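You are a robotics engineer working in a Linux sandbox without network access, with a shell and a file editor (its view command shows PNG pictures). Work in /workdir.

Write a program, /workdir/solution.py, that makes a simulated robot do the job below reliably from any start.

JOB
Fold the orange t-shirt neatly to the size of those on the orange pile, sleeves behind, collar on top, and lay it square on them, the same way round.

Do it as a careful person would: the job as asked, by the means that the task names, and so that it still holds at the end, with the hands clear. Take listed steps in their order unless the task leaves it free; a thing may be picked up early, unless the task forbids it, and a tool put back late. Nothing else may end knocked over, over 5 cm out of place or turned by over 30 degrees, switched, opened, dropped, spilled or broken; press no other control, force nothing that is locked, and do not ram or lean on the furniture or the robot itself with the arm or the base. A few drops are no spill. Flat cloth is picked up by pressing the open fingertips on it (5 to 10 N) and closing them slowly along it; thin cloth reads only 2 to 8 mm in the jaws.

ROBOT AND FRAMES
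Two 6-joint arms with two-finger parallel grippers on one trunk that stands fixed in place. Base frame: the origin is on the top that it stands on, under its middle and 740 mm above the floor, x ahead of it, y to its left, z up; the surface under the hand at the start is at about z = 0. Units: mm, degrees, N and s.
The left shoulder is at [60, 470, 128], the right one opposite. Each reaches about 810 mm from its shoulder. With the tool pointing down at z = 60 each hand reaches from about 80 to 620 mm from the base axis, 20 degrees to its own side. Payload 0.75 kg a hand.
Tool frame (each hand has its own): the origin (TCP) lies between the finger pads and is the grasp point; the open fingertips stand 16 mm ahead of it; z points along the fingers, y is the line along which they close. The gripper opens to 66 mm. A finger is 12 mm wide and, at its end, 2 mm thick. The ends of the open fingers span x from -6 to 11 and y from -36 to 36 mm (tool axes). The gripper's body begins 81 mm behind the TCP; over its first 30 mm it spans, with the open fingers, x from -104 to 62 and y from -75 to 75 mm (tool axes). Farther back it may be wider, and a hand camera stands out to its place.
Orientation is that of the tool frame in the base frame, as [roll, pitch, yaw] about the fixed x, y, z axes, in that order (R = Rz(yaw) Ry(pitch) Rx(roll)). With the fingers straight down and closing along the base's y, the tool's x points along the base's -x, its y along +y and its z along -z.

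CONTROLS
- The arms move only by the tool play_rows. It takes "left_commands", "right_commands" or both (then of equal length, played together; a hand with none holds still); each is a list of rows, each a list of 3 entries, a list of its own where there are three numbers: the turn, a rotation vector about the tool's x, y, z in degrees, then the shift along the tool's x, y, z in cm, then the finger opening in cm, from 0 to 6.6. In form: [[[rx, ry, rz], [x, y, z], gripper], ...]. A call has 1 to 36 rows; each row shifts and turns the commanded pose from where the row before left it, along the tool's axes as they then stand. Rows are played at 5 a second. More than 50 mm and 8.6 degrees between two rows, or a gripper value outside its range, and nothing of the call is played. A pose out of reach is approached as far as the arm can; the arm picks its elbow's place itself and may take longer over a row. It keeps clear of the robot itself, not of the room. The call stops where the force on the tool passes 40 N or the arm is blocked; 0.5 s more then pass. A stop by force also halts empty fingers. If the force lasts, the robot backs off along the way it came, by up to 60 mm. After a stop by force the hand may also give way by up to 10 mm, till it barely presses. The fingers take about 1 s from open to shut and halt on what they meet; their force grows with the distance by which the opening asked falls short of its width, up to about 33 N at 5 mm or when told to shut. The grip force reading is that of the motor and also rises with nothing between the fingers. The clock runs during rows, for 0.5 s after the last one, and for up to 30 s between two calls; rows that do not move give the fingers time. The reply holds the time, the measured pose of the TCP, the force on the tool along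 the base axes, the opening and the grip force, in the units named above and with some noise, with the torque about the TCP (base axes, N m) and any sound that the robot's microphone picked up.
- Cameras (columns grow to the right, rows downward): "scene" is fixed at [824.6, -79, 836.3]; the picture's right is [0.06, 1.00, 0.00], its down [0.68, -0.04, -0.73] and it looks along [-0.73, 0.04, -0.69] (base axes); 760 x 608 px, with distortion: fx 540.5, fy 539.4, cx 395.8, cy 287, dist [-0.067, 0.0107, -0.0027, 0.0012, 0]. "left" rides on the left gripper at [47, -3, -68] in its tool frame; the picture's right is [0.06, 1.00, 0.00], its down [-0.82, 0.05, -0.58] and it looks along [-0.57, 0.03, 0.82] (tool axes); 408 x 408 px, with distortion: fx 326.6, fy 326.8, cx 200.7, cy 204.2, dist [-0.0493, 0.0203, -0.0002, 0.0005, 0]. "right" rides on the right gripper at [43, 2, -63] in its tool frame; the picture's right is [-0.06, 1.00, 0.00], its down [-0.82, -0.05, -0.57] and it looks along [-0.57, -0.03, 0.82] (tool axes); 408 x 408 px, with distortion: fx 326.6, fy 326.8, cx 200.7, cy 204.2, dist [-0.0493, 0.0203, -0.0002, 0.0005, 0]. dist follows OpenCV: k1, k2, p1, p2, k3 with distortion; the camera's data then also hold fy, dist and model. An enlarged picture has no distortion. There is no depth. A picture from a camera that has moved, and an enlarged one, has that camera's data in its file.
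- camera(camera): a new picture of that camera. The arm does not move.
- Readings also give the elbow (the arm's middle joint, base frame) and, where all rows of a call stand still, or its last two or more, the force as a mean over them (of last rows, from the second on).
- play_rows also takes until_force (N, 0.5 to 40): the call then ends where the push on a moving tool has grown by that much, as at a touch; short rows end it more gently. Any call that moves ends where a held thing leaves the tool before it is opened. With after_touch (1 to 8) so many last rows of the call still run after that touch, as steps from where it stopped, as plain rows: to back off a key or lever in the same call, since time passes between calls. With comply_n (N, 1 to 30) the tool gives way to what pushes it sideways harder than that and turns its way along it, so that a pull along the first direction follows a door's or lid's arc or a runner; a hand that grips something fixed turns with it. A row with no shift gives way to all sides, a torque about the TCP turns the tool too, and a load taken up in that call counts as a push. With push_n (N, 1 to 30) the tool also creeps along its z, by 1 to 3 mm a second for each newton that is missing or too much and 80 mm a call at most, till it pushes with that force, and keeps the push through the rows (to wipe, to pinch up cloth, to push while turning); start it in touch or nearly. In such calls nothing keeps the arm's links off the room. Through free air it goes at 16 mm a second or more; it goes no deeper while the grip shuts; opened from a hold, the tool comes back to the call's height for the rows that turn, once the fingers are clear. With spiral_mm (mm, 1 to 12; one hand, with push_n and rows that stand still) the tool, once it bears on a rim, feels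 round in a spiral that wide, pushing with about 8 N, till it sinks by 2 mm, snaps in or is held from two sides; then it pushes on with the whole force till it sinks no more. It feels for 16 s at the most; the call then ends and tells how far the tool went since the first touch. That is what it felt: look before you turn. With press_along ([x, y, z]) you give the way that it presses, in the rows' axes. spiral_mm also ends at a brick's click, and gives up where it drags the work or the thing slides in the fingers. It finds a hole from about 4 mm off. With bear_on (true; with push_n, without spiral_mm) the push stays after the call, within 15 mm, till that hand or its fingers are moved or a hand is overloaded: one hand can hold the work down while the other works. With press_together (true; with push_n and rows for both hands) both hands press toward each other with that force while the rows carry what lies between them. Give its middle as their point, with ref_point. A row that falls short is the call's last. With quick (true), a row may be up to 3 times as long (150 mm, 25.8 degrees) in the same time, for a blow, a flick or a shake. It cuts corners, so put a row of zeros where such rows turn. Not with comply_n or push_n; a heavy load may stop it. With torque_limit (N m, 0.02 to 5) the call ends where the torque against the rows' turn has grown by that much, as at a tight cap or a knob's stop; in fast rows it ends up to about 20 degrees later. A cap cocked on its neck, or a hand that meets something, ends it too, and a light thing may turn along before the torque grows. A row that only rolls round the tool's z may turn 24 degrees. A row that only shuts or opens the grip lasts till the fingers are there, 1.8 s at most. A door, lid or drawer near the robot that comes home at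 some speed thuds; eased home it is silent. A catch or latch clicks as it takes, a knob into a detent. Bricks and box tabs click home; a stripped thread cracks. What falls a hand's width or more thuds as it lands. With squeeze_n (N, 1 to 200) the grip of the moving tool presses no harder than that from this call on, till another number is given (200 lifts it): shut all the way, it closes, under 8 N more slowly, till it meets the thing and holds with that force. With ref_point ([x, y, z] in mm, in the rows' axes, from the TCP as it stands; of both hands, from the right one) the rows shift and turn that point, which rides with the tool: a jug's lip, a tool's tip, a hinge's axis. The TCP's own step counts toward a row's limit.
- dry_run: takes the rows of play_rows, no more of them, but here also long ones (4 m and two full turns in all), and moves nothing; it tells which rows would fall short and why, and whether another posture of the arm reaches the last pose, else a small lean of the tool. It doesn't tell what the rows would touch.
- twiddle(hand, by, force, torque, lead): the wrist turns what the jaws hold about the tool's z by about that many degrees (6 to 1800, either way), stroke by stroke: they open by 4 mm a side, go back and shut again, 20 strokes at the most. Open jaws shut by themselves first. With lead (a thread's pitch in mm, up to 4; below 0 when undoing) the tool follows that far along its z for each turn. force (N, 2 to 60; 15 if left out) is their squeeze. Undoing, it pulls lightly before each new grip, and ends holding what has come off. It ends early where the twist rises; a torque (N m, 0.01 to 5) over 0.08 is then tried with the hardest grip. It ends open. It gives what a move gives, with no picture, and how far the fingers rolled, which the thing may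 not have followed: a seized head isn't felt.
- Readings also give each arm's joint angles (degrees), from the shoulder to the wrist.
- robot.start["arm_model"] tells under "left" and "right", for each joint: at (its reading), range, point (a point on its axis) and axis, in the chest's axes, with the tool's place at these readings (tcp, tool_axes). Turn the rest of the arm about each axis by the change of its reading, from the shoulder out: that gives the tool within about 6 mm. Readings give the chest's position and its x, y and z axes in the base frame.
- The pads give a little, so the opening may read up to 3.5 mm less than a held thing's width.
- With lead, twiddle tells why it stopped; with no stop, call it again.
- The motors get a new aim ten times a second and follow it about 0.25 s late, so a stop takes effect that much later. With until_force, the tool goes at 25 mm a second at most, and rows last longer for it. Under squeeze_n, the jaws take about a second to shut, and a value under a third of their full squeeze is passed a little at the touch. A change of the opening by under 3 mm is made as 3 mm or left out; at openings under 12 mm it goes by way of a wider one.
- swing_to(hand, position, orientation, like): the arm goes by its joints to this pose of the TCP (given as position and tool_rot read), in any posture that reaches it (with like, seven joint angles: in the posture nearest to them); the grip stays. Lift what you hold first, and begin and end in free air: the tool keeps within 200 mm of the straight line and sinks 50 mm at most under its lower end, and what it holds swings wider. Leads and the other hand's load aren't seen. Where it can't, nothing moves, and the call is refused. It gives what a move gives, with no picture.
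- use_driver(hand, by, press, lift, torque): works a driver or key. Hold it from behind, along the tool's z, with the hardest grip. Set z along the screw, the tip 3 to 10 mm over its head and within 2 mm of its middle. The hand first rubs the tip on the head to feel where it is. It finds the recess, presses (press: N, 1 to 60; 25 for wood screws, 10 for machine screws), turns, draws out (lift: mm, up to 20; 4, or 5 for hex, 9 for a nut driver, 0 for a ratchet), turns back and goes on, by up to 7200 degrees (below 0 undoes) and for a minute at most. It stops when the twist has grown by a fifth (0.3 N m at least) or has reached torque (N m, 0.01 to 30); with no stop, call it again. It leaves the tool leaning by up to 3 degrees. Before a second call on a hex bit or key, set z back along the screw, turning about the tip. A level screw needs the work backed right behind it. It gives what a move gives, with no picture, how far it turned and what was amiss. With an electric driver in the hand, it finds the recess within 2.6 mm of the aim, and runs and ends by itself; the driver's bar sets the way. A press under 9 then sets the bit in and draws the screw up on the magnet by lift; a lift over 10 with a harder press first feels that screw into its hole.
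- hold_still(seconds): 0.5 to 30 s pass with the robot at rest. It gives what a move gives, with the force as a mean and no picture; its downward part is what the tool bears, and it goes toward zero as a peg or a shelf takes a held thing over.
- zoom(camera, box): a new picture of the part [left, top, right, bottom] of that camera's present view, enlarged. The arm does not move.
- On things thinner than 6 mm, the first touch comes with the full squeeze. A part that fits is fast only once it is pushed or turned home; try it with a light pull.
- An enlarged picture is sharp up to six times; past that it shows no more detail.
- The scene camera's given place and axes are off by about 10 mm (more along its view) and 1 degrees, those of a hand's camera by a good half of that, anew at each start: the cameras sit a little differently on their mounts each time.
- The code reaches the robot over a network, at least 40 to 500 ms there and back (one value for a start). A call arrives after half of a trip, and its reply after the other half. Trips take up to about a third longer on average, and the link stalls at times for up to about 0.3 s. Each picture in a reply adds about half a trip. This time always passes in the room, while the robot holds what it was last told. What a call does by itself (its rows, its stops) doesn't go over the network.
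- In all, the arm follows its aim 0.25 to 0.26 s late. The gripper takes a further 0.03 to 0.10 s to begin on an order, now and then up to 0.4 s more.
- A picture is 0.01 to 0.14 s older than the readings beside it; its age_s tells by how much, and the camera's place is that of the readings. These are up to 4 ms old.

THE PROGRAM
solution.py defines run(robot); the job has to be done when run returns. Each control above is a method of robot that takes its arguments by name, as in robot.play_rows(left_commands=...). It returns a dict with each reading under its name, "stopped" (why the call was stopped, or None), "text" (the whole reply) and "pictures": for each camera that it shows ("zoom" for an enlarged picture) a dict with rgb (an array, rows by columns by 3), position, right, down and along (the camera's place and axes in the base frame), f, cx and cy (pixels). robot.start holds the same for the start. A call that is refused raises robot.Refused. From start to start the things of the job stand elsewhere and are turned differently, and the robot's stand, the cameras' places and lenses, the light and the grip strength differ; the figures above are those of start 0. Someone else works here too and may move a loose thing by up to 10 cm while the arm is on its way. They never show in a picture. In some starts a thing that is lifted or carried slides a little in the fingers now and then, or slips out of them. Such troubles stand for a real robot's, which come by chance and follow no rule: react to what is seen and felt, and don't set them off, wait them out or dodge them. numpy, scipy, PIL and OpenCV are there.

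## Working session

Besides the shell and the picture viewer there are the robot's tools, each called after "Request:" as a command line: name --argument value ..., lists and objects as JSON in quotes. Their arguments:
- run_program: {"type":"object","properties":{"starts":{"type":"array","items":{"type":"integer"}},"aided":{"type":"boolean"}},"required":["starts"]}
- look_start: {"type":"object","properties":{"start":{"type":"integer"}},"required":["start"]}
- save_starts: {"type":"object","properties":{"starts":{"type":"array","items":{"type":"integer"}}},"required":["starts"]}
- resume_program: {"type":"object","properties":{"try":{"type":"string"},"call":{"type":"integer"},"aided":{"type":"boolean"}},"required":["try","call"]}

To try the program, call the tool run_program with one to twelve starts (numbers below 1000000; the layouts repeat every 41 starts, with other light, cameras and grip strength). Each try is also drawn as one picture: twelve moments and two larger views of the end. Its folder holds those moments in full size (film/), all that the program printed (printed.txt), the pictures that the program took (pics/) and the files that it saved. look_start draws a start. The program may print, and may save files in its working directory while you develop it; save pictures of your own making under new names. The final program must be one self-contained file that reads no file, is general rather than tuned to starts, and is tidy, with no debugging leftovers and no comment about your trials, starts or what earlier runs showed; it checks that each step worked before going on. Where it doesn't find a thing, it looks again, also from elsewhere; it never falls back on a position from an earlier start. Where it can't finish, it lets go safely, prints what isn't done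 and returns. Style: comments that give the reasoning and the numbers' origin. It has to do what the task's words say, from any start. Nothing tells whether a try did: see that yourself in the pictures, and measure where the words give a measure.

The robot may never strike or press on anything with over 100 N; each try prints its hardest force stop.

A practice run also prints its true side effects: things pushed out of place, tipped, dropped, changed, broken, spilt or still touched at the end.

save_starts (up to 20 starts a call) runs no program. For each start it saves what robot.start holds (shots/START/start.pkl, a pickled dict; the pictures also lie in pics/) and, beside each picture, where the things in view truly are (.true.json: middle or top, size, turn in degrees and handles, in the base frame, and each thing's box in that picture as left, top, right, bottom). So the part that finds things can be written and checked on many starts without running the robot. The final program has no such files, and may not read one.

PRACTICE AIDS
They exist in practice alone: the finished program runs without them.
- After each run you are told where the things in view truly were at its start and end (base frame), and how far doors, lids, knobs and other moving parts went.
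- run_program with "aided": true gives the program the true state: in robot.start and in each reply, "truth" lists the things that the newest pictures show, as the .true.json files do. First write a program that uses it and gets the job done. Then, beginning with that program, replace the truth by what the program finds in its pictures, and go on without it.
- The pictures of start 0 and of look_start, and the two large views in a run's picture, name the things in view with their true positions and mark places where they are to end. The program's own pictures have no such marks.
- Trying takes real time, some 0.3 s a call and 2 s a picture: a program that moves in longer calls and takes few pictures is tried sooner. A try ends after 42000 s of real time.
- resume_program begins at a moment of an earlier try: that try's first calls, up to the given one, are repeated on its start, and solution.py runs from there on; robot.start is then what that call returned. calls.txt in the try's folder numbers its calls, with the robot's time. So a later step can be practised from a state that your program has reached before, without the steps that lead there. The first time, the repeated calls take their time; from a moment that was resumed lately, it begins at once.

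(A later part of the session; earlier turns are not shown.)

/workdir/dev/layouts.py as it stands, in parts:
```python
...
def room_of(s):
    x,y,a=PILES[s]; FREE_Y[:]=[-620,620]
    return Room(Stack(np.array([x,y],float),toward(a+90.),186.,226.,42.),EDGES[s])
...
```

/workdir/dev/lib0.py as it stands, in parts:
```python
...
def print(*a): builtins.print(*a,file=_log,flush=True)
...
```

```bash
cd /workdir/dev; cat v.py c.py
```

```text
# ---------------------------------------------------------------------------
# Pictures and the map of the table
# ---------------------------------------------------------------------------

CELL = 2.0                     # mm a map cell
MAP_X, MAP_Y = (-200.0, 780.0), (-720.0, 720.0)
CLOTH_Z = 3.0                  # height of cloth that lies flat
# What the left of the open fingers may hide in a hand's picture, in focal lengths from its middle.
FINGER_SHADOW = np.array([[-0.7, -0.19], [-0.35, -0.32], [-0.26, -0.2], [-0.26, 0.0], [-0.44, 0.7], [-0.7, 0.7]])


def plane_grid(x_range, y_range, cell):
    return np.stack(np.meshgrid(np.arange(*x_range, cell), np.arange(*y_range, cell), indexing='ij'), -1)


GRID = plane_grid(MAP_X, MAP_Y, CELL).astype(np.float32)


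def lifted(points, z):
    points = np.asarray(points)
    return np.concatenate([points, np.full(points.shape[:-1] + (1,), z, points.dtype)], -1)


def map_value(image, points):
    """A map's values at points of the table, interpolated."""
    cells = (np.asarray(points, float) - (MAP_X[0], MAP_Y[0])) / CELL
    return ndimage.map_coordinates(image, np.moveaxis(cells, -1, 0), order=1, mode='nearest', output=float)


def disc(mm):
    size = 2 * int(round(mm / CELL)) + 1
    return cv2.getStructuringElement(cv2.MORPH_ELLIPSE, (size, size))


def grown(mask, mm):
    change = cv2.dilate if mm > 0 else cv2.erode
    return change(mask.astype(np.uint8), disc(abs(mm))) > 0


def signed_distance(mask):
    """Distance in mm to the mask's outline, below 0 inside."""
    inside, outside = (cv2.distanceTransform(m.astype(np.uint8), cv2.DIST_L2, 5) for m in (mask, ~mask))
    return CELL * np.where(mask, 0.5 - inside, outside - 0.5)


def polygon_mask(corners):
    cells = (np.asarray(corners) - (MAP_X[0], MAP_Y[0])) / CELL
    mask = np.zeros(GRID.shape[:2], np.uint8)
    return cv2.fillPoly(mask, [np.round(16 * cells[:, ::-1]).astype(np.int32)], 1, shift=4) > 0


def outline(mask):
    """The points of a mask's outline, in order."""
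    contours, _ = cv2.findContours(mask.astype(np.uint8), cv2.RETR_EXTERNAL, cv2.CHAIN_APPROX_NONE)
    cells = max(contours, key=len)[:, 0]
    return GRID[cells[:, 1], cells[:, 0]].astype(float)


def area(mask):
    return float(mask.sum()) * CELL**2


def is_orange(rgb):
    """By the ratios of the colours, so that neither light nor shade matters. Overexposed, it turns yellow."""
    red, green, blue = np.moveaxis(cv2.GaussianBlur(rgb, (0, 0), 0.8).astype(np.float32), -1, 0)
    return (red - blue > 0.25 * (red + blue) + 5) & (green > 0.4 * red) & (green < np.where(red > 235, 256, 0.88 * red))


def behind_fingers(x, y):
    """Whether the open fingers may hide the direction (x, y, 1) of a hand's camera."""
    edge = np.interp(y, FINGER_SHADOW[1:5, 1], FINGER_SHADOW[1:5, 0])
    top = np.interp(-np.abs(x), FINGER_SHADOW[:2, 0], FINGER_SHADOW[:2, 1])
    return (-np.abs(x) < edge) & (y > top)


class View:
    """A picture with its camera's place, which calibration may correct."""

    def __init__(self, picture, camera, readings):
        self.rgb, self.camera, self.readings = picture['rgb'], camera, readings
        self.focal = np.array([picture['f'], picture.get('fy', picture['f'])])
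        self.middle = np.array([picture['cx'], picture['cy']])
        self.bend = np.array(picture.get('dist', np.zeros(5)), float)
        self.given_position = np.array(picture['position'], float)
        self.given_axes = np.array([picture['right'], picture['down'], picture['along']], float).T
        self.position, self.axes = self.given_position, self.given_axes
        self.joints = dict(readings)

    def corrected(self, errors):
        """The camera's place for its errors: six joint offsets, a turn and a shift on the mount."""
        slip = Rotation.from_rotvec(errors[6:9], degrees=True).as_matrix()
        if self.camera not in HANDS:
            return self.given_position + self.given_axes @ errors[9:], self.given_axes @ slip
        _, _, tcp, axes = forward(self.camera, self.readings[self.camera] + np.array([np.zeros(6), errors[:6]]))
        change = axes[1] @ axes[0].T
        position = tcp[1] + change @ (self.given_position + self.given_axes @ errors[9:] - tcp[0])
        return position, change @ self.given_axes @ slip

    def correct(self, errors):
        self.position, self.axes = self.corrected(errors[self.camera])
        self.joints = {hand: self.readings[hand] + errors[hand][:6] for hand in HANDS}
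        return self

    def pixels(self, points):
        """Where points of the room show; far off the picture for those that cannot show."""
        local = (points - self.position.astype(points.dtype)) @ self.axes.astype(points.dtype)
        depth = np.maximum(local[..., 2], 1)
        x, y = local[..., 0] / depth, local[..., 1] / depth
        k1, k2, p1, p2 = map(float, self.bend[:4])
        r2 = np.minimum(x * x + y * y, 4)
        scale = 1 + k1 * r2 + k2 * r2 * r2
        bent = np.stack([x * scale + 2 * p1 * x * y + p2 * (r2 + 2 * x * x),
                         y * scale + p1 * (r2 + 2 * y * y) + 2 * p2 * x * y], -1)
        return np.where((r2 < 1.5)[..., None], bent * self.focal + self.middle, -1e4).astype(np.float32)

    def sample(self, image, points):
        at = self.pixels(points)
        return cv2.remap(image, at[..., 0], at[..., 1], cv2.INTER_LINEAR)

    def unhidden(self):
        """1 for the pixels that the robot does not cover, else 0."""
        rows, columns = self.rgb.shape[:2]
        clear = np.zeros((rows, columns), np.uint8)
        clear[2:-2, 2:-2] = 1
        if self.camera in HANDS:
            x, y = np.moveaxis((plane_grid((0, columns), (0, rows), 1) - self.middle) / self.focal, -1, 0)
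            clear[behind_fingers(x, y).T] = 0
        parts = [([0, 0, z], POLE_RADIUS - 6) for z in range(90, 560, 12)]
        parts += [([0, 0, z], POLE_FOOT_RADIUS - 8) for z in (30, 60)] + [([0, 0, 620], POLE_HEAD[1])]
        for hand in HANDS:
            elbow = forward(hand, self.joints[hand])[0]
            parts += [(point, ARM_BALL) for point in between(SHOULDER[hand], elbow)]
            parts += [(SHOULDER[hand] - [0, 0, down], 70) for down in (0, 70)]
            if hand != self.camera:
                parts += zip(balls(hand, self.joints[hand]), BALL_RADII + 8)
                parts.append((fingertip(hand, self.joints[hand]), 42))
        for centre, radius in parts:
            centre = np.array(centre, float)
            depth = (centre - self.position) @ self.axes[:, 2]
            at = self.pixels(centre)
            if depth > radius and at[0] > -1e3:
                cv2.circle(clear, (int(at[0]), int(at[1])), int(self.focal[0] * radius / depth), 0, -1)
        return clear


class TableMap:
    """The views laid onto a level plane and averaged; steep and near views count most."""

    def __init__(self, views=(), z=CLOTH_Z, pile=None):
        self.z, self.pile, self.views = z, pile, []
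        self.weight = np.zeros(GRID.shape[:2], np.float32)
        self.sums = np.zeros(GRID.shape[:2] + (4,), np.float32)
        for view in views:
            self.add(view)

    def add(self, view):
        points = lifted(GRID, self.z)
        clear = view.unhidden()
        if self.pile is not None:
            box = view.pixels(self.pile.box(margin=3))
            if box.min() > -1e3:
                cv2.fillConvexPoly(clear, cv2.convexHull(box.astype(np.int32)), 0)
        reach = distance(points, view.position).astype(np.float32)
        weight = (view.sample(clear.astype(np.float32), points) > 0.99) * (
            (view.position[2] - self.z) / reach)**8 * (400 / reach)**2
        layers = np.dstack([view.rgb, is_orange(view.rgb)]).astype(np.float32)
        self.weight += weight
        self.sums += weight[..., None] * view.sample(layers, points)
        self.views.append(view)

    @property
    def known(self):
        return self.weight > 0.01

    @property
    def well_seen(self):
        """Seen from less than about 40 degrees off the vertical."""
        return self.weight > 0.06

    @property
    def colour(self):
        return self.sums[..., :3] / np.maximum(self.weight, 1e-9)[..., None]

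    @property
    def orange(self):
        return self.known & (self.sums[..., 3] > 0.5 * self.weight)

    def far_edge(self):
        """The x at which the light table top ends, at the dark floor or at a dark back rail."""
        grey = np.where(self.known & ~grown(self.orange, 25), self.colour.mean(-1), np.nan)
        grey = grey[:, np.abs(GRID[0, :, 1]) < 340]
        step = int(16 / CELL)
        ratios = grey[step:] / grey[:-step]
        seen = np.isfinite(ratios).sum(1)
        drops = ((ratios < 0.82).sum(1) > 0.5 * seen) & (seen > 30) & (GRID[step:, 0, 0] > 160)
        return float(GRID[step:, 0, 0][drops][0]) if drops.any() else None


# ---------------------------------------------------------------------------
# Calibration: the joint readings are off by some degrees, the cameras sit loosely on their mounts
# ---------------------------------------------------------------------------

CAMERAS = HANDS + ('scene',)
# How large the errors are likely to be: joint offsets and turn on the mount in degrees,
# shift on the mount in mm (most along the view).
ERROR_SIZES = {'left': np.array([1.5, 0.5, 0.5, 3, 1.5, 2.5, 0.4, 0.4, 0.4, 3, 3, 8]),
               'scene': np.array([0, 0, 0, 0, 0, 0, 0.7, 0.7, 0.7, 6, 6, 14])}
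ERROR_SIZES['right'] = ERROR_SIZES['left']
FEATURE_Z, FEATURE_CELL = 35.0, 0.8  # about the height of the heap and the pile


def cloth_features(view, centre):
    """Spots of the cloth's mottle and creases round centre: rough place, ray (camera axes), look."""
    points = lifted(plane_grid((-170, 170), (-170, 170), FEATURE_CELL) + centre, FEATURE_Z)
    # Seen as from above, the same spot looks alike from any side.
    image = view.sample(view.rgb, points)
    cloth = cv2.morphologyEx(is_orange(image).astype(np.uint8), cv2.MORPH_CLOSE, np.ones((41, 41)))
    cloth &= cv2.erode(view.sample(view.unhidden(), points), np.ones((21, 21)))
    if cloth.sum() < 5000:
        return None
    grey = cv2.cvtColor(image, cv2.COLOR_RGB2GRAY)
    sift = cv2.SIFT_create(contrastThreshold=0.008)
    spots = list({spot.pt: spot for spot in sift.detect(grey, cloth) if spot.size > 3.5}.values())
    if len(spots) < 8:
        return None
    for spot in spots:
        spot.angle = 0
    spots, looks = sift.compute(grey, spots)
    places = lifted(points[0, 0, :2] + FEATURE_CELL * np.array([spot.pt[::-1] for spot in spots]), FEATURE_Z)
    return places, unit(places - view.position) @ view.axes, np.sqrt(looks / looks.sum(1, keepdims=True))


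def matched_rays(views, centres):
    """Pairs of rays to the same spot: the two views' numbers and the two rays."""
    pairs = []
    for centre in centres:
        features = [(i, found) for i, view in enumerate(views) if (found := cloth_features(view, centre))]
        for n, (i, (places_i, rays_i, looks_i)) in enumerate(features):
            for j, (places_j, rays_j, looks_j) in features[:n]:
                unlike = 2 - 2 * looks_i @ looks_j.T
                unlike[distance(places_i[:, None], places_j) > 80] = 9
                best, ranked = unlike.argmin(1), np.sort(unlike, 1)
                sure = np.nonzero((ranked[:, 0] < np.minimum(0.55 * ranked[:, 1], 0.25))
                                  & (unlike.argmin(0)[best] == np.arange(len(best))))[0]
                if len(sure) >= 6:
                    pairs += [(i, j, rays_i[k], rays_j[best[k]]) for k in sure[::1 + len(sure) // 50]]
    return [np.array(column) for column in zip(*pairs)]


def ray_gaps(poses, first, second, rays_first, rays_second):
    """By how many mm each pair of rays misses, and where it comes closest."""
    positions, axes = (np.array(part) for part in zip(*poses))
    a = np.einsum('nij,nj->ni', axes[first], rays_first)
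    b = np.einsum('nij,nj->ni', axes[second], rays_second)
    across, base = np.cross(a, b), positions[second] - positions[first]
    sine = np.linalg.norm(across, axis=1) + 1e-6
    along = (np.cross(base, b) * across).sum(1) / sine**2
    return (base * across).sum(1) / sine, positions[first] + along[:, None] * a


def fit_errors(views, pairs):
    """The cameras' errors that make the rays meet, and the gaps that remain."""
    def unpack(sizes):
        return {camera: ERROR_SIZES[camera] * part for camera, part in zip(CAMERAS, sizes.reshape(3, 12))}

    def gaps(sizes):
        errors = unpack(sizes)
        return ray_gaps([view.corrected(errors[view.camera]) for view in views], *pairs)[0]

    def misfit(sizes, tolerance):
        # False matches must not pull, so large gaps count less and less.
        gap = gaps(sizes) / tolerance
        return np.r_[0.5 * tolerance * np.sign(gap) * np.sqrt(np.log1p(gap**2)), sizes]

    sizes = np.zeros(36)
    for tolerance in (10, 3, 1):
        sizes = least_squares(misfit, sizes, args=(tolerance,), max_nfev=12).x
    return unpack(sizes), np.abs(gaps(sizes))
```

```bash
cd /workdir/dev; cat big.py brief.py d.py pushes.py; for s in 2 9 27 12 0 1 8; do echo "== $s"; grep -h LOOK ../runs/031_start$s/log.txt | awk '{printf "%s:%s ", $2,$3} END {print ""}'; done
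```

```text
exec(open('/workdir/dev/looks.py').read().split("if __name__")[0])
def fine(f,centre=None,half=270,cell=0.7):
    D=pickle.load(open(f,'rb')); vs=[mkview(d) for d in D['views']]; z=D.get('z',CLOTH_Z)
    if D.get('tag')=='pile':
        centre=D['centre']; z=min(z,55.)
        for t in D['truth'] or []:
            if 'folded' in t['name']: centre=np.array(t['centre'][:2])
    if centre is None:
        _,p,T=load_look(f); o=outline(pieces(T.orange&~polygon_mask(p.corners(14)))[0]); centre=(o.min(0)+o.max(0))/2
    P=lifted(plane_grid((-half,half),(-half,half),cell)+centre,z); acc=0; W=1e-9
    for v in vs:
        r=distance(P,v.position); w=((v.sample(v.unhidden().astype(np.float32),P)>0.99)*((v.position[2]-z)/r)**8*(400/r)**2)**3
        acc=acc+w[...,None]*v.sample(v.rgb,P); W=W+w
    im=show(acc/W[...,None])
    q=lambda p:tuple(int(a) for a in (im.shape[0]-1-(np.array(p[:2])-centre+half)/cell)[::-1])
    for t in D['truth'] or []:
        if 'own_corners' in t:
            for k,c in enumerate(t['own_corners']): cv2.circle(im,q(c),3,(255,0,0) if k<2 else (0,0,255),-1)
            cv2.circle(im,q(t['neck']),3,(0,160,0),-1)
        if 'folded' in t['name']:
            cv2.polylines(im,[np.int32([q(c) for c in Stack(np.array(t['centre'][:2]),toward(t['yaw']+90.),189,229,0).corners()])],True,(0,255,255) if t['centre'][2]>20 else (0,120,120),1)
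    if D.get('tag')!='pile':
        for g in D.get('marks',[]): cv2.drawMarker(im,q(g),(0,0,0),cv2.MARKER_CROSS,8)
    cv2.putText(im,f.split('runs/')[1][:-4].replace('_start',' ').replace('/look',':')+' '+str(D.get('tag')),(3,14),0,.5,(255,0,0),1)
    return im
if __name__=='__main__':
    # big.py cell half cols RUN_startS:look ...
    cell,half,cols=float(sys.argv[1]),float(sys.argv[2]),int(sys.argv[3]); ims=[]
    for a in sys.argv[4:]:
        d,ns=a.split(':')
        for n in ns.split(','): ims.append(fine(f'/workdir/runs/{d}/look{int(n):02d}.pkl',None,half,cell))
    save('/tmp/a.png',tile(ims,cols))
import sys,glob,re
run=sys.argv[1]
for d in ([f'/workdir/runs/{run}_start{s}' for s in sys.argv[2:]] or sorted(glob.glob(f'/workdir/runs/{run}_*'))):
    out=[]
    for l in open(d+'/log.txt'):
        w=l.split()
        if l.startswith('LOOK'): out.append('['+w[1]+']')
        elif l.startswith('CARRY'): out.append(w[1]+'('+''.join(h[0] for h in ('left','right') if h in l)+')')
        elif l.startswith('PUSH'): out.append('push'+(w[1][2] if w[1]!='None' else '-NONE'))
        elif l.startswith('  area'): out.append(f'a{w[1]} m{w[3][1:]} f{w[5]}')
        elif l.startswith('  flat?'): out.append('flaws'+w[2])
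        elif l.startswith(('BLOCKED','MISF','GIVE','  folded','  LAID','  HOME','  NOTE')): out.append('<'+' '.join(l.split())[:50]+'>')
    print(d.split('_')[-1]+':',' '.join(out)); print()
# offline helpers
import sys,os
os.chdir('/tmp')
exec(''.join(open('/workdir/dev/'+f).read() for f in os.environ.get('MODS','k.py v.py c.py y.py p.py s.py a.py g.py f.py u.py w.py m.py').split()))
sys.path.insert(0,'/workdir/dev')
from vis0 import tile,save
def mkview(d):
    v=View.__new__(View); v.__dict__.update(d); return v
def show(im):
    "map image -> picture with +x up, +y left"
    im=np.asarray(im)
    if im.dtype==bool: im=im*255
    im=np.clip(im,0,255).astype(np.uint8)
    if im.ndim==2: im=np.dstack([im]*3)
    return np.ascontiguousarray(im[::-1,::-1])
def px(p):
    p=np.asarray(p,float); return np.stack([GRID.shape[1]-1-(p[...,1]-MAP_Y[0])/CELL,GRID.shape[0]-1-(p[...,0]-MAP_X[0])/CELL],-1)
def ipx(p): return tuple(int(round(v)) for v in px(p))
import sys,re,glob,numpy as np
np.set_printoptions(precision=0,suppress=True)
num=lambda s:[float(x) for x in re.findall(r'-?\d+\.?\d*(?:e[+-]?\d+)?',s)]
wrap=lambda a:(a+180)%360-180
run=sys.argv[1]
for d in ([f'/workdir/runs/{run}_start{s}' for s in sys.argv[2:]] or sorted(glob.glob(f'/workdir/runs/{run}_*'))):
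    cur=None; to=None; hdr=False
    for l in open(d+'/log.txt'):
        if l.startswith('  push to'): to=np.array(num(l)[:3]); note=''; felt=''
        elif l.startswith('PUSH'): hand=l[7:8]
        elif l.startswith('  felt') and to is not None: felt='%.0f'%num(l.replace('float64',''))[0]
        elif l.startswith('BLOCKED'): note='BLOCK '+l[8:30].strip()
        elif l.startswith('  LAID'): print('   laid')
        elif l.startswith('pile'):
            n=num(l); p=np.array(n[:3]); T=np.array(n[6:]).reshape(-1,3)
            if to is not None:
                if not hdr: print(d.split('_')[-1]); hdr=True
                ch=to[:2]-cur[:2]; L=np.hypot(*ch); u=ch/L; e=p[:2]-to[:2]; sw=wrap(to[2]-cur[2])
                face=wrap(np.degrees(np.arctan2(u[1],u[0]))-sw/2-cur[2])
                print(f'  {hand} {cur[0]:4.0f},{cur[1]:4.0f},{cur[2]:4.0f} L{L:4.0f} sw{sw:4.0f} face{face:5.0f} felt {felt:>2} | err along {e@u:4.0f} left {e@[-u[1],u[0]]:4.0f} ang {wrap(p[2]-to[2]):4.0f} | seen-true',' '.join('%.0f,%.0f,%.0f'%(*(p-t)[:2],wrap(p[2]-t[2])) for t in T),note)
            cur=p; to=None
== 2
1:2 2:pile 3:pile 4:hang 5:hang 6:ends 7:cuffs 8:hem 9:side+1 10:side-1 11:cross 12:pile 13:pile 14:pile 15:pile 16:pile 17:pile 18:pile 19:pile 
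== 9
1:1 2:hang 3:hang 4:ends 5:ends 6:ends 7:ends 8:hang 9:ends 10:cuffs 11:hem 12:side+1 13:side-1 14:cross 15:pile 16:pile 17:pile 18:pile 19:pile 20:pile 
== 27
1:2 2:pile 3:pile 4:pile 5:pile 6:pile 7:pile 8:pile 9:hang 10:hang 11:ends 12:cuffs 13:across 14:hem 15:side+1 16:side-1 17:cross 18:pile 19:pile 
== 12
1:1 2:pile 3:pile 4:pile 5:pile 6:pile 7:hang 8:hang 9:ends 10:cuffs 11:across 12:hem 13:side+1 14:side+1 15:side-1 16:cross 17:cross 18:pile 19:pile 20:pile 21:pile 22:pile 23:pile 24:pile 25:pile 
== 0
1:2 2:pile 3:pile 4:pile 5:pile 6:hang 7:hang 8:ends 9:cuffs 10:across 11:hem 12:side+1 13:side-1 14:pile 
== 1
1:1 2:hang 3:hang 4:ends 5:ends 6:cuffs 7:hem 8:side-1 9:side+1 
== 8
1:1 2:hang 3:hang 4:hang 5:hang 6:hang 7:hang 8:hang 9:hang 10:ends 11:cuffs 12:across 13:hem 14:side+1 15:side-1 
```

```bash
cd /workdir/dev; export OMP_NUM_THREADS=1; python big.py 1.4 270 5 031_start2:7,8,9,10,11 031_start9:10,11,12,13,14 031_start27:12,14,15,16,17 031_start0:9,10,11,12,13
```

```text
(no output)
```

View /tmp/a.png

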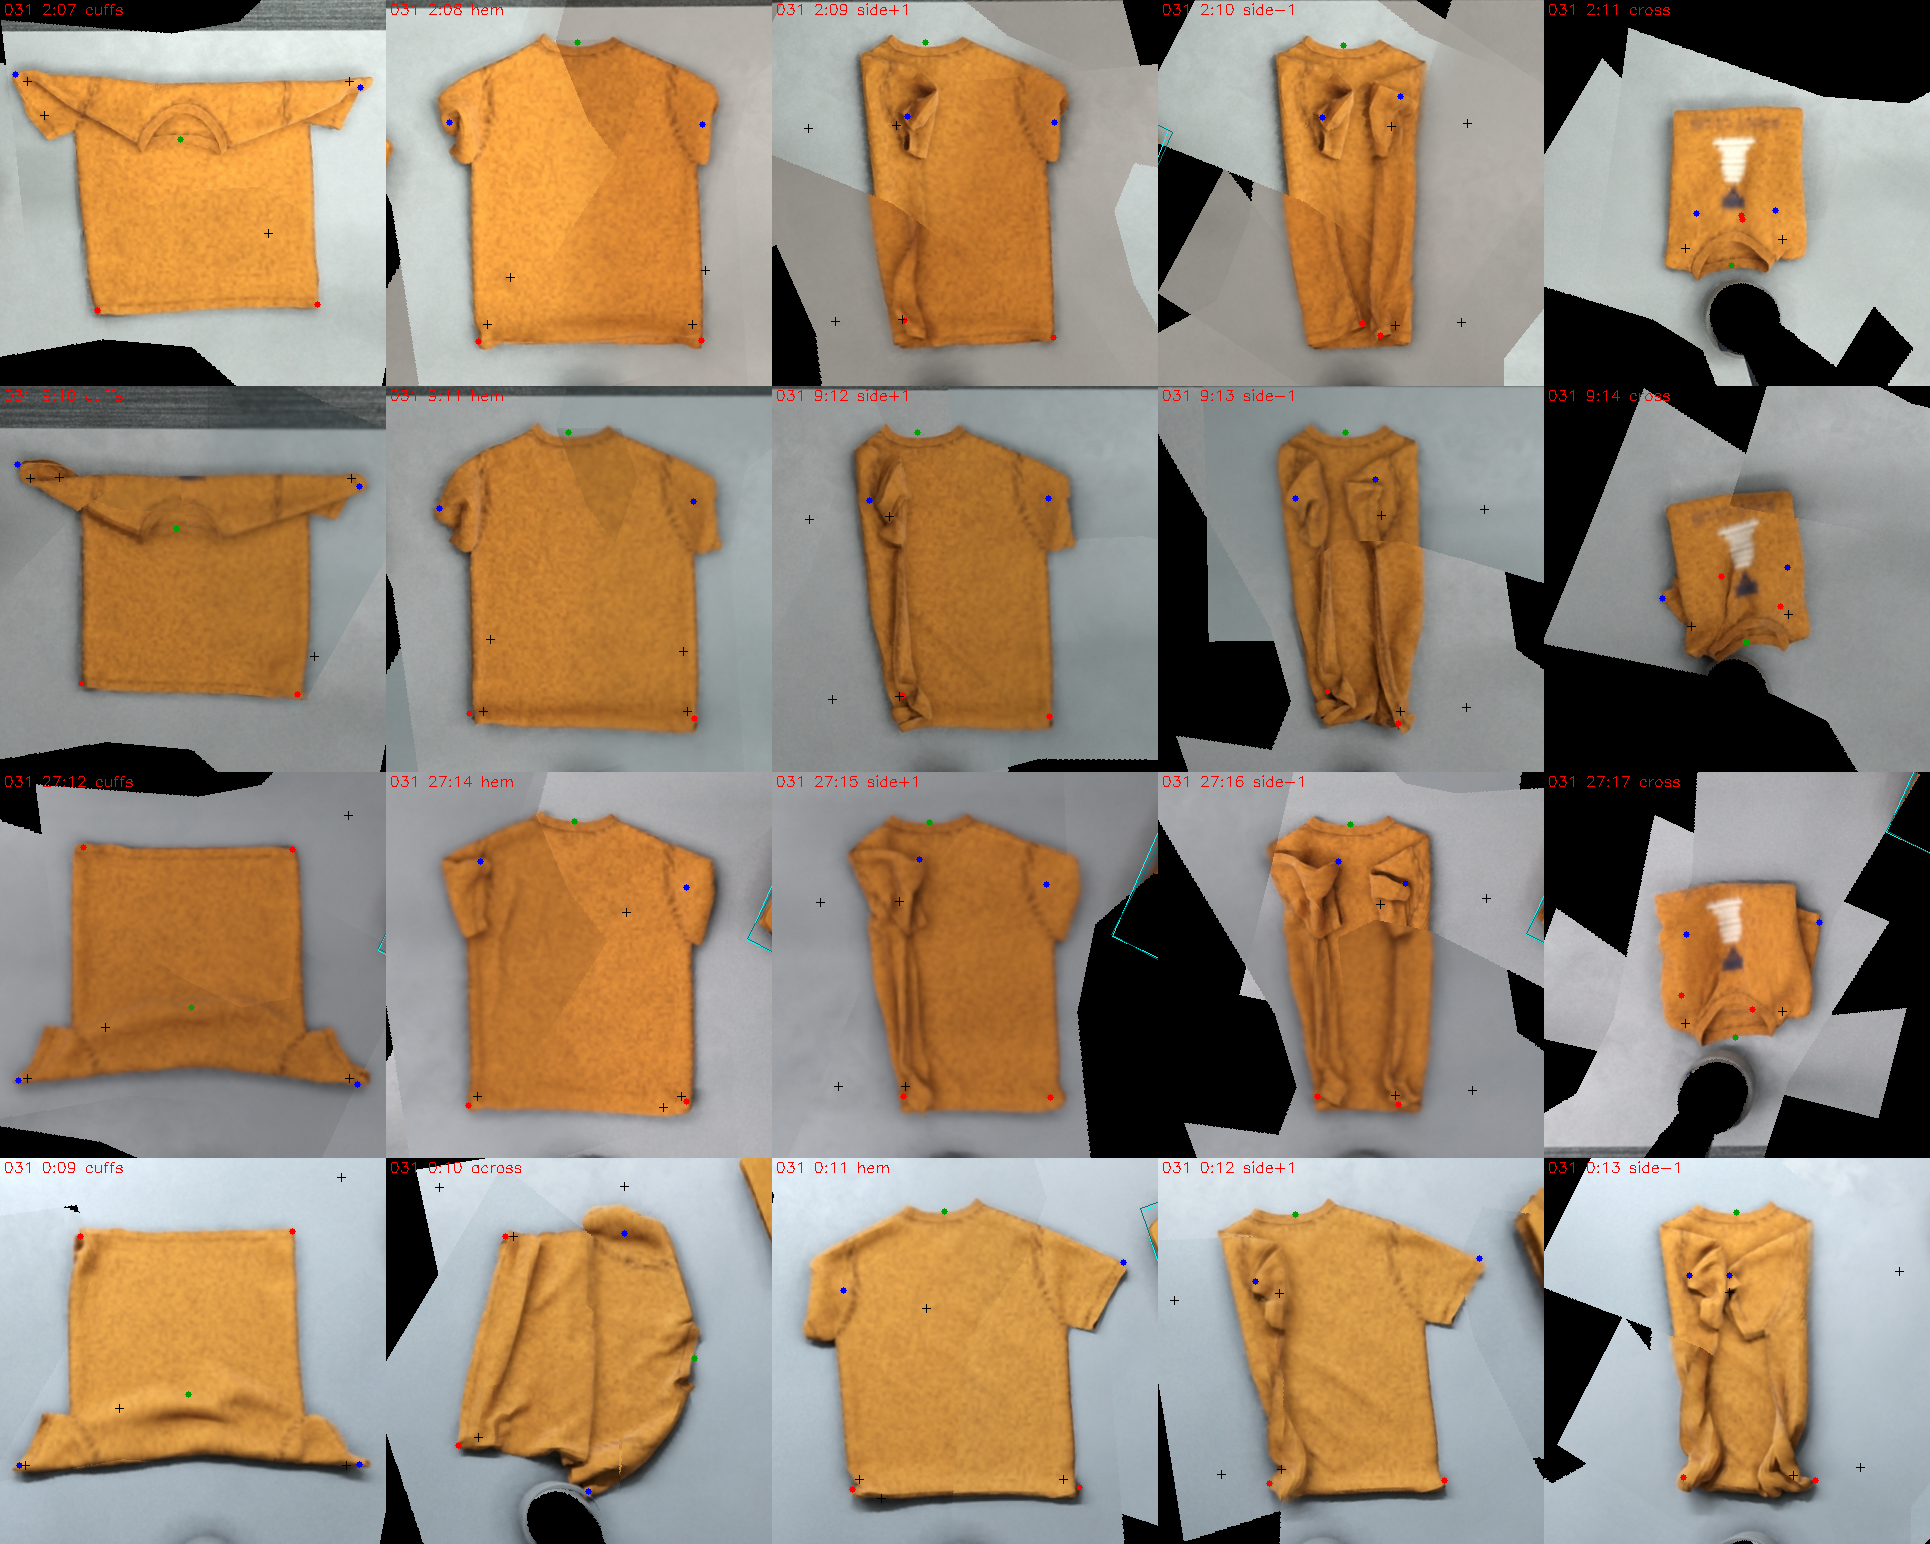

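```bash
cd /workdir/dev; cat layouts.py; python - <<'E'
exec(open('/workdir/dev/d.py').read()); exec(open('/workdir/dev/layouts.py').read())
for s in range(40):
    try:
        r=room_of(s); p=r[0] if isinstance(r,tuple) else r
        print(s, r[0].pose if isinstance(r,tuple) else '', (r[1].far_edge if isinstance(r,tuple) else r.far_edge))
    except Exception as e: print(s,e)
E
python pushes.py 031
```

```text
PILES={0:(106,-209,-59),1:(314,391,84),2:(310,346,61),3:(304,364,63),4:(396,338,90),5:(225,249,93),6:(161,-274,-107),7:(172,-184,-78),8:(309,410,102),9:(421,399,97),11:(316,475,63),12:(191,-237,-120),13:(408,428,95),14:(243,215,87),16:(375,286,85),17:(305,309,116),18:(330,406,88),19:(148,-205,-62),20:(329,546,77),21:(373,440,87),22:(264,105,78),23:(247,206,63),25:(146,-199,-92),27:(215,-248,-78),29:(415,465,92),30:(246,280,118),32:(322,357,68),33:(180,-186,-78),34:(179,-252,-110),35:(207,-169,-59),36:(422,390,94),37:(332,338,87),38:(177,-272,-119),39:(222,-189,-73)}
EDGES={0:634,1:597,2:585,3:602,4:582,5:560,6:640,7:622,8:492,9:578,11:590,12:640,13:574,14:466,16:590,17:590,18:594,19:674,20:562,21:590,22:430,23:450,25:690,27:650,29:590,30:438,32:610,33:675,34:660,35:632,36:604,37:590,38:626,39:616}
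def room_of(s):
    x,y,a=PILES[s]; FREE_Y[:]=[-620,620]
    return Room(Stack(np.array([x,y],float),toward(a+90.),186.,226.,42.),EDGES[s])
PILES.update({10:(347,398,114),15:(364,445,90),24:(33,215,119),26:(230,-66,-63),28:(291,338,118),31:(319,436,119)})
EDGES.update({10:540,15:584,24:292,26:632,28:596,31:542,14:478,16:540,20:542,23:538,29:594,5:540,22:440})
PILES=dict(sorted(PILES.items()))
0  634
1  597
2  585
3  602
4  582
5  540
6  640
7  622
8  492
9  578
10  540
11  590
12  640
13  574
14  478
15  584
16  540
17  590
18  594
19  674
20  542
21  590
22  440
23  538
24  292
25  690
26  632
27  650
28  596
29  594
30  438
31  542
32  610
33  675
34  660
35  632
36  604
37  590
38  626
39  616
start0
  r  105,-208,  32 L 279 sw -20 face   -5 felt  3 | err along    4 left   19 ang    2 | seen-true -4,2,0 -9,2,3 
  l  371,-109,  13 L  52 sw -12 face  -90 felt  5 | err along    4 left   -3 ang   -1 | seen-true -3,3,2 -9,2,1 
  r  374,-165,  -0 L 219 sw  20 face  -85 felt  5 | err along   -0 left    4 ang   -0 | seen-true -0,3,2 -7,3,1 
  r  434,-375,  20 L 325 sw  28 face   95 felt  5 | err along -131 left  -86 ang  -36 | seen-true 8,-65,7 -6,-2,23 BLOCK stopped in row 4 (righ
start12
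  r  186,-238, -29 L 195 sw -20 face   -0 felt  2 | err along  -31 left   28 ang   11 | seen-true -8,4,3 13,-6,-2 BLOCK stopped in row 2 (righ
  r  331,-320, -39 L 178 sw -52 face -180 felt  2 | err along    8 left    1 ang    9 | seen-true -2,1,2 -4,5,-2 
  r  252,-152, -82 L 225 sw -80 face   90 felt  3 | err along    6 left   -7 ang   -4 | seen-true  
  r  443,-281,-166 L  76 sw  -4 face   90 felt  3 | err along    6 left    2 ang   -2 | seen-true 4,0,2 8,8,-3 
  r  462,-361,-171 L 196 sw   8 face  -90 felt  2 | err along   -9 left  -10 ang   -6 | seen-true 2,-4,1 2,15,3 
   laid
  r  421,-179,-167 L 256 sw  60 face  -90 felt  3 | err along  -17 left  -40 ang  -30 | seen-true -68,50,5 32,-40,-1 BLOCK right hand out of reac
  l  286,  23,-137 L 269 sw  80 face   -0 felt  6 | err along   47 left -162 ang -124 | seen-true -290,-231,-49 
  r   87,-272, 179 L 316 sw  -4 face -175 felt  3 | err along   -1 left    8 ang   -5 | seen-true 20,-222,-62 -1,8,4 
  r  402,-255, 170 L 280 sw  80 face  -90 felt  2 | err along   88 left  -32 ang   35 | seen-true  
  l  248,  81, -75 L 158 sw  32 face    0 felt    | err along -144 left   -1 ang  -46 | seen-true 27,-92,60 -23,68,27 BLOCK stopped in row 3 (left
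start17
  l  310, 308,-155 L 112 sw -16 face -175 felt  3 | err along    4 left  -17 ang   -1 | seen-true 2,-2,-0 
  l  423, 337,-172 L  16 sw   0 face  -90 felt  3 | err along    0 left   -2 ang   -2 | seen-true 3,-4,1 
  l  423, 353,-174 L 170 sw -28 face   90 felt  4 | err along   -9 left  -15 ang   -8 | seen-true  
   laid
  l  379, 195, 146 L 152 sw  64 face  -90 felt  2 | err along  -43 left   -2 ang   21 | seen-true 4,-36,9 -13,42,37 
  l  385, 304,-129 L  64 sw -16 face    0 felt  5 | err along    1 left   -7 ang  -21 | seen-true  
  l  334, 264,-166 L  52 sw   8 face  -90 felt 23 | err along  -36 left   -1 ang  -19 | seen-true -25,55,-1 17,-38,-17 
  l  330, 280,-178 L  40 sw  16 face  -90 felt 23 | err along  -42 left   -2 ang   -8 | seen-true -23,53,7 19,-43,-11 
  l  332, 278,-170 L  40 sw  12 face  -90 felt 23 | err along  -36 left    2 ang  -14 | seen-true -24,56,5 18,-41,-13 
  l  330, 281,-172 L  40 sw  12 face  -90 felt 23 | err along  -40 left   -4 ang   -6 | seen-true -20,57,10 22,-42,-8 
  l  334, 282,-166 L  28 sw   4 face  -90 felt 23 | err along  -23 left    6 ang  -15 | seen-true 15,-40,-19 -28,59,1 
  l  326, 285,-177 L  52 sw   8 face    0 felt 17 | err along  -23 left   -8 ang  -47 | seen-true  
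  l  297, 290, 143 L 110 sw  36 face   90 felt    | err along -111 left    8 ang  -32 | seen-true  BLOCK stopped in row 4 (left
  l  305, 288, 147 L 110 sw  40 face   90 felt    | err along -109 left   -6 ang  -63 | seen-true  BLOCK stopped in row 4 (left
  l  298, 288, 124 L  87 sw  24 face  -90 felt 15 | err along  -69 left    3 ang  -20 | seen-true  
  l  309, 304, 128 L  76 sw  20 face  -90 felt    | err along  -72 left    3 ang  -16 | seen-true 66,-27,-68 -37,80,-56 BLOCK stopped in row 3 (left
start2
  l  307, 345, 152 L  52 sw   8 face  -90 felt  4 | err along   -3 left    4 ang   -0 | seen-true  
  l  323, 392, 159 L 172 sw  12 face   90 felt  4 | err along    4 left    8 ang    4 | seen-true -4,0,0 
  l  286, 220, 175 L 135 sw -24 face  180 felt    | err along -135 left    0 ang   25 | seen-true -4,1,1 -5,-6,3 BLOCK stopped in row 4 (left
  l  286, 221, 176 L 135 sw -20 face -180 felt  4 | err along    6 left   -2 ang    4 | seen-true -4,1,1 -3,-2,2 
   laid
  l  423, 181, 158 L 157 sw  36 face  -85 felt  3 | err along  -14 left   -3 ang   -2 | seen-true -2,-2,2 4,2,3 
  l  423, 325,-168 L 123 sw -24 face    5 felt  4 | err along   -3 left   -5 ang    6 | seen-true  
  l  302, 319, 174 L  40 sw -16 face  -90 felt  3 | err along   -5 left   -2 ang    2 | seen-true -8,-4,3 -7,-6,3 
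start27
  r  213,-251,  12 L 109 sw  48 face   85 felt  3 | err along    4 left   -5 ang   -5 | seen-true -0,-4,0 
  l  159,-152,  56 L  40 sw   8 face -180 felt  4 | err along    6 left   -1 ang   -4 | seen-true 1,-4,1 -2,-3,4 
  r  135,-192,  60 L 169 sw  40 face  -90 felt  3 | err along  -11 left   19 ang    3 | seen-true  BLOCK stopped in row 2 (righ
  r  293,-200, 103 L  40 sw   4 face   90 felt  2 | err along    6 left   -2 ang    4 | seen-true 1,-4,1 6,-10,3 
  r  248,-210, 111 L 249 sw  76 face  175 felt  3 | err along  -49 left  -36 ang  -32 | seen-true 3,-2,1 10,1,4 BLOCK stopped in row 3 (righ
  r  389,-356, 155 L  28 sw   4 face  180 felt  3 | err along   11 left    1 ang   -3 | seen-true  
  r  425,-370, 156 L 241 sw  32 face  -90 felt  2 | err along   34 left  -80 ang  -42 | seen-true 2,-1,1 4,-2,5 
start9
  l  418, 397,-174 L 218 sw -24 face   90 felt  2 | err along   -5 left   -8 ang   -6 | seen-true  
   laid
  l  390, 181, 154 L 205 sw  36 face  -90 felt  3 | err along   -8 left   -2 ang    1 | seen-true 0,-8,3 4,-3,4 
  l  418, 375,-169 L  16 sw   0 face  -90 felt  3 | err along   -1 left   -1 ang    2 | seen-true 0,-8,3 4,-2,4 
```

```bash
cd /workdir/runs; grep -h -B3 -A1 "other arm" 031_start*/log.txt | cut -c1-260 | head -60; ls 031_start11; tail -5 031_start11/calls.txt | cut -c1-400
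```

```text
  play t=432.5 rows 1 sim 1.0 real 18 l tip [147.7 -54.7  15.7] err [ 1.1 -1.9  1.7] F [-0.6  0.6  3.3] w 19.4/0 r tip [401.1 -66.6  14.7] err [0.  1.9 0.7] F [3.1 5.3 0.6] w 20.3/0
  play t=434.1 rows 5 sim 1.6 real 23 l tip [158.7 -38.5  87. ] err [ -1.6   1.8 -14.4] F [-0.8  0.5 -3.2] w 20.3/0 r tip [400.7 -60.9  89.3] err [ 1.4 -0.5  1.6] F [ -6.3 -11.2  -1.6] w 20.3/0
  play t=435.7 rows 12 sim 1.6 real 4 l tip [197.8 -12.3 112.7] err [ -97.1 -427.6 -159.8] F [ 3.9 -5.9 -0.4] w 65.5/0
TROUBLE left hand out of reach, approached as far as the arm can row 2 (row 2: the arm would meet the other arm; short by 43.0 mm and 3.0 degrees)
  HOME True None [314.5 476.5 154.2]
--
  play t=588.3 rows 13 sim 3.5 real 66 l tip [413.8  54.    9.8] err [ 5.8 -5.  -4.3] F [ 1.7 -1.9  3.2] w 3.8/33 r tip [144.6  54.9  12.3] err [-1.4  1.6 -1.6] F [2.4 3.6 2.7] w 3.0/33
  play t=589.5 rows 1 sim 1.2 real 24 l tip [415.1  56.    9.6] err [ 7.1 -3.1 -4.5] F [ 1.  -1.9  6.4] w 19.2/0 r tip [143.2  56.8  15. ] err [-2.5  3.4  1. ] F [0.4 0.5 3.8] w 19.4/0
  play t=591.1 rows 5 sim 1.6 real 24 l tip [413.   49.8  33.6] err [ 7.6 -1.4 -9.2] F [-4.5  9.5 -0.3] w 19.8/0 r tip [152.5  38.5  60.7] err [ -5.2  -0.5 -40.9] F [-0.2  0.1 -3.4] w 20.1/0
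TROUBLE right hand out of reach, approached as far as the arm can row 4 (row 4: the arm would meet the other arm; short by 4.0 mm and 0.0 degrees)
BLOCKED right hand out of reach, approached as far as the arm can
  play t=592.1 rows 1 sim 1.0 real 6 l tip [413.   49.7  33.6] err [-0.  -0.1  0. ] F [-5.9  8.8 -0.9] w 19.8/0 r tip [152.5  38.7  61.1] err [0.  0.1 0.4] F [-0.9  1.1 -3.5] w 20.1/0
  play t=593.1 rows 5 sim 1.0 real 1 l tip [413.   49.6  33.6] err [-0.  -0.2  0. ] F [-5.1  8.6  0.5] w 19.8/0 r tip [152.5  39.2  61.5] err [-10.6  14.3 -87.5] F [ 0.1  0.5 -4.3] w 20.1/0
TROUBLE right hand out of reach, approached as far as the arm can row 1 (row 1: the arm would meet the other arm; short by 14.0 mm and 0.0 degrees)
  play t=596.6 rows 13 sim 3.5 real 4 l tip [300.  419.9 269.8] err [ 0.   0.2 -0.3] F [ 5.1 -2.1  3.8] w 65.9/0
--
  play t=428.9 rows 1 sim 1.0 real 17 l tip [113.7 -43.3  12.1] err [ 4.5  2.  -1.6] F [-0.4 -2.4  2.2] w 19.8/0 r tip [367.7 -49.1  18.8] err [-0.1  3.5  4.8] F [-2.3 -3.9  1.4] w 20.2/0
  play t=430.5 rows 5 sim 1.6 real 20 l tip [112.5 -31.5  88.7] err [  0.8   4.2 -18.1] F [ 0.4  0.3 -3.4] w 20.2/0 r tip [368.6 -41.8  42.8] err [3.7 0.1 1.3] F [ -5.6 -11.1  -0.7] w 20.2/0
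  play t=431.7 rows 18 sim 1.2 real 6 l tip [190.9  12.  125.9] err [-127.3 -412.9 -145.4] F [ 2.4 -7.2 -0.5] w 65.9/0
TROUBLE left hand out of reach, approached as far as the arm can row 3 (row 3: the arm would meet the other arm; short by 15.0 mm and 3.0 degrees)
  HOME True None [329.4 548.  169.4]
--
  play t=613.7 rows 15 sim 3.7 real 40 l tip [404.5  70.4  17.3] err [ 1.1 -0.3  3.4] F [-5.4  8.3  1.5] w 6.5/5 r tip [154.2  57.6  15.5] err [3.3 0.5 1.7] F [0.5 0.4 1.3] w 3.4/4
  play t=615.1 rows 1 sim 1.4 real 16 l tip [404.3  71.4  17.9] err [1.  0.6 3.9] F [-5.5  7.7 -0.7] w 20.3/0 r tip [153.6  58.2  16.3] err [2.7 1.1 2.4] F [0.3 0.1 2.3] w 19.5/0
  play t=616.6 rows 5 sim 1.5 real 15 l tip [402.2  59.8  43.4] err [2.9 0.  2.2] F [-4.2  7.6 -0.9] w 20.3/0 r tip [161.9  42.   55.4] err [ -1.4  -1.7 -46.7] F [-0.7 -0.8 -3.5] w 19.5/0
TROUBLE right hand out of reach, approached as far as the arm can row 4 (row 4: the arm would meet the other arm; short by 11.0 mm and 0.0 degrees)
BLOCKED right hand out of reach, approached as far as the arm can
  play t=617.4 rows 1 sim 0.8 real 7 l tip [402.1  59.7  43.4] err [-0.1 -0.1 -0. ] F [-3.9  6.7 -0.5] w 20.3/0 r tip [162.1  42.   55.6] err [0.2 0.  0.3] F [ 0.1 -0.9 -3.4] w 19.5/0
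  play t=618.3 rows 5 sim 0.9 real 1 l tip [402.1  59.7  43.4] err [-0.1 -0.1 -0. ] F [-3.7  6.8  0.2] w 20.3/0 r tip [162.   42.2  55.8] err [-11.7  13.  -88.4] F [-0.2 -0.6 -4.8] w 19.5/0
TROUBLE right hand out of reach, approached as far as the arm can row 1 (row 1: the arm would meet the other arm; short by 15.0 mm and 0.0 degrees)
  play t=621.3 rows 12 sim 3.0 real 2 l tip [300.1 419.3 269.8] err [ 0.1 -0.6 -0.2] F [ 2.9 -2.   3. ] w 66.0/0
calls.txt
film
film.png
log.txt
look01.pkl
look02.pkl
look03.pkl
look04.pkl
look05.pkl
look06.pkl
look07.pkl
pics
printed.txt
solution.py
201 428.1 s play_rows
202 431.5 s play_rows
203 432.5 s play_rows
204 434.1 s play_rows
205 435.7 s play_rows
```

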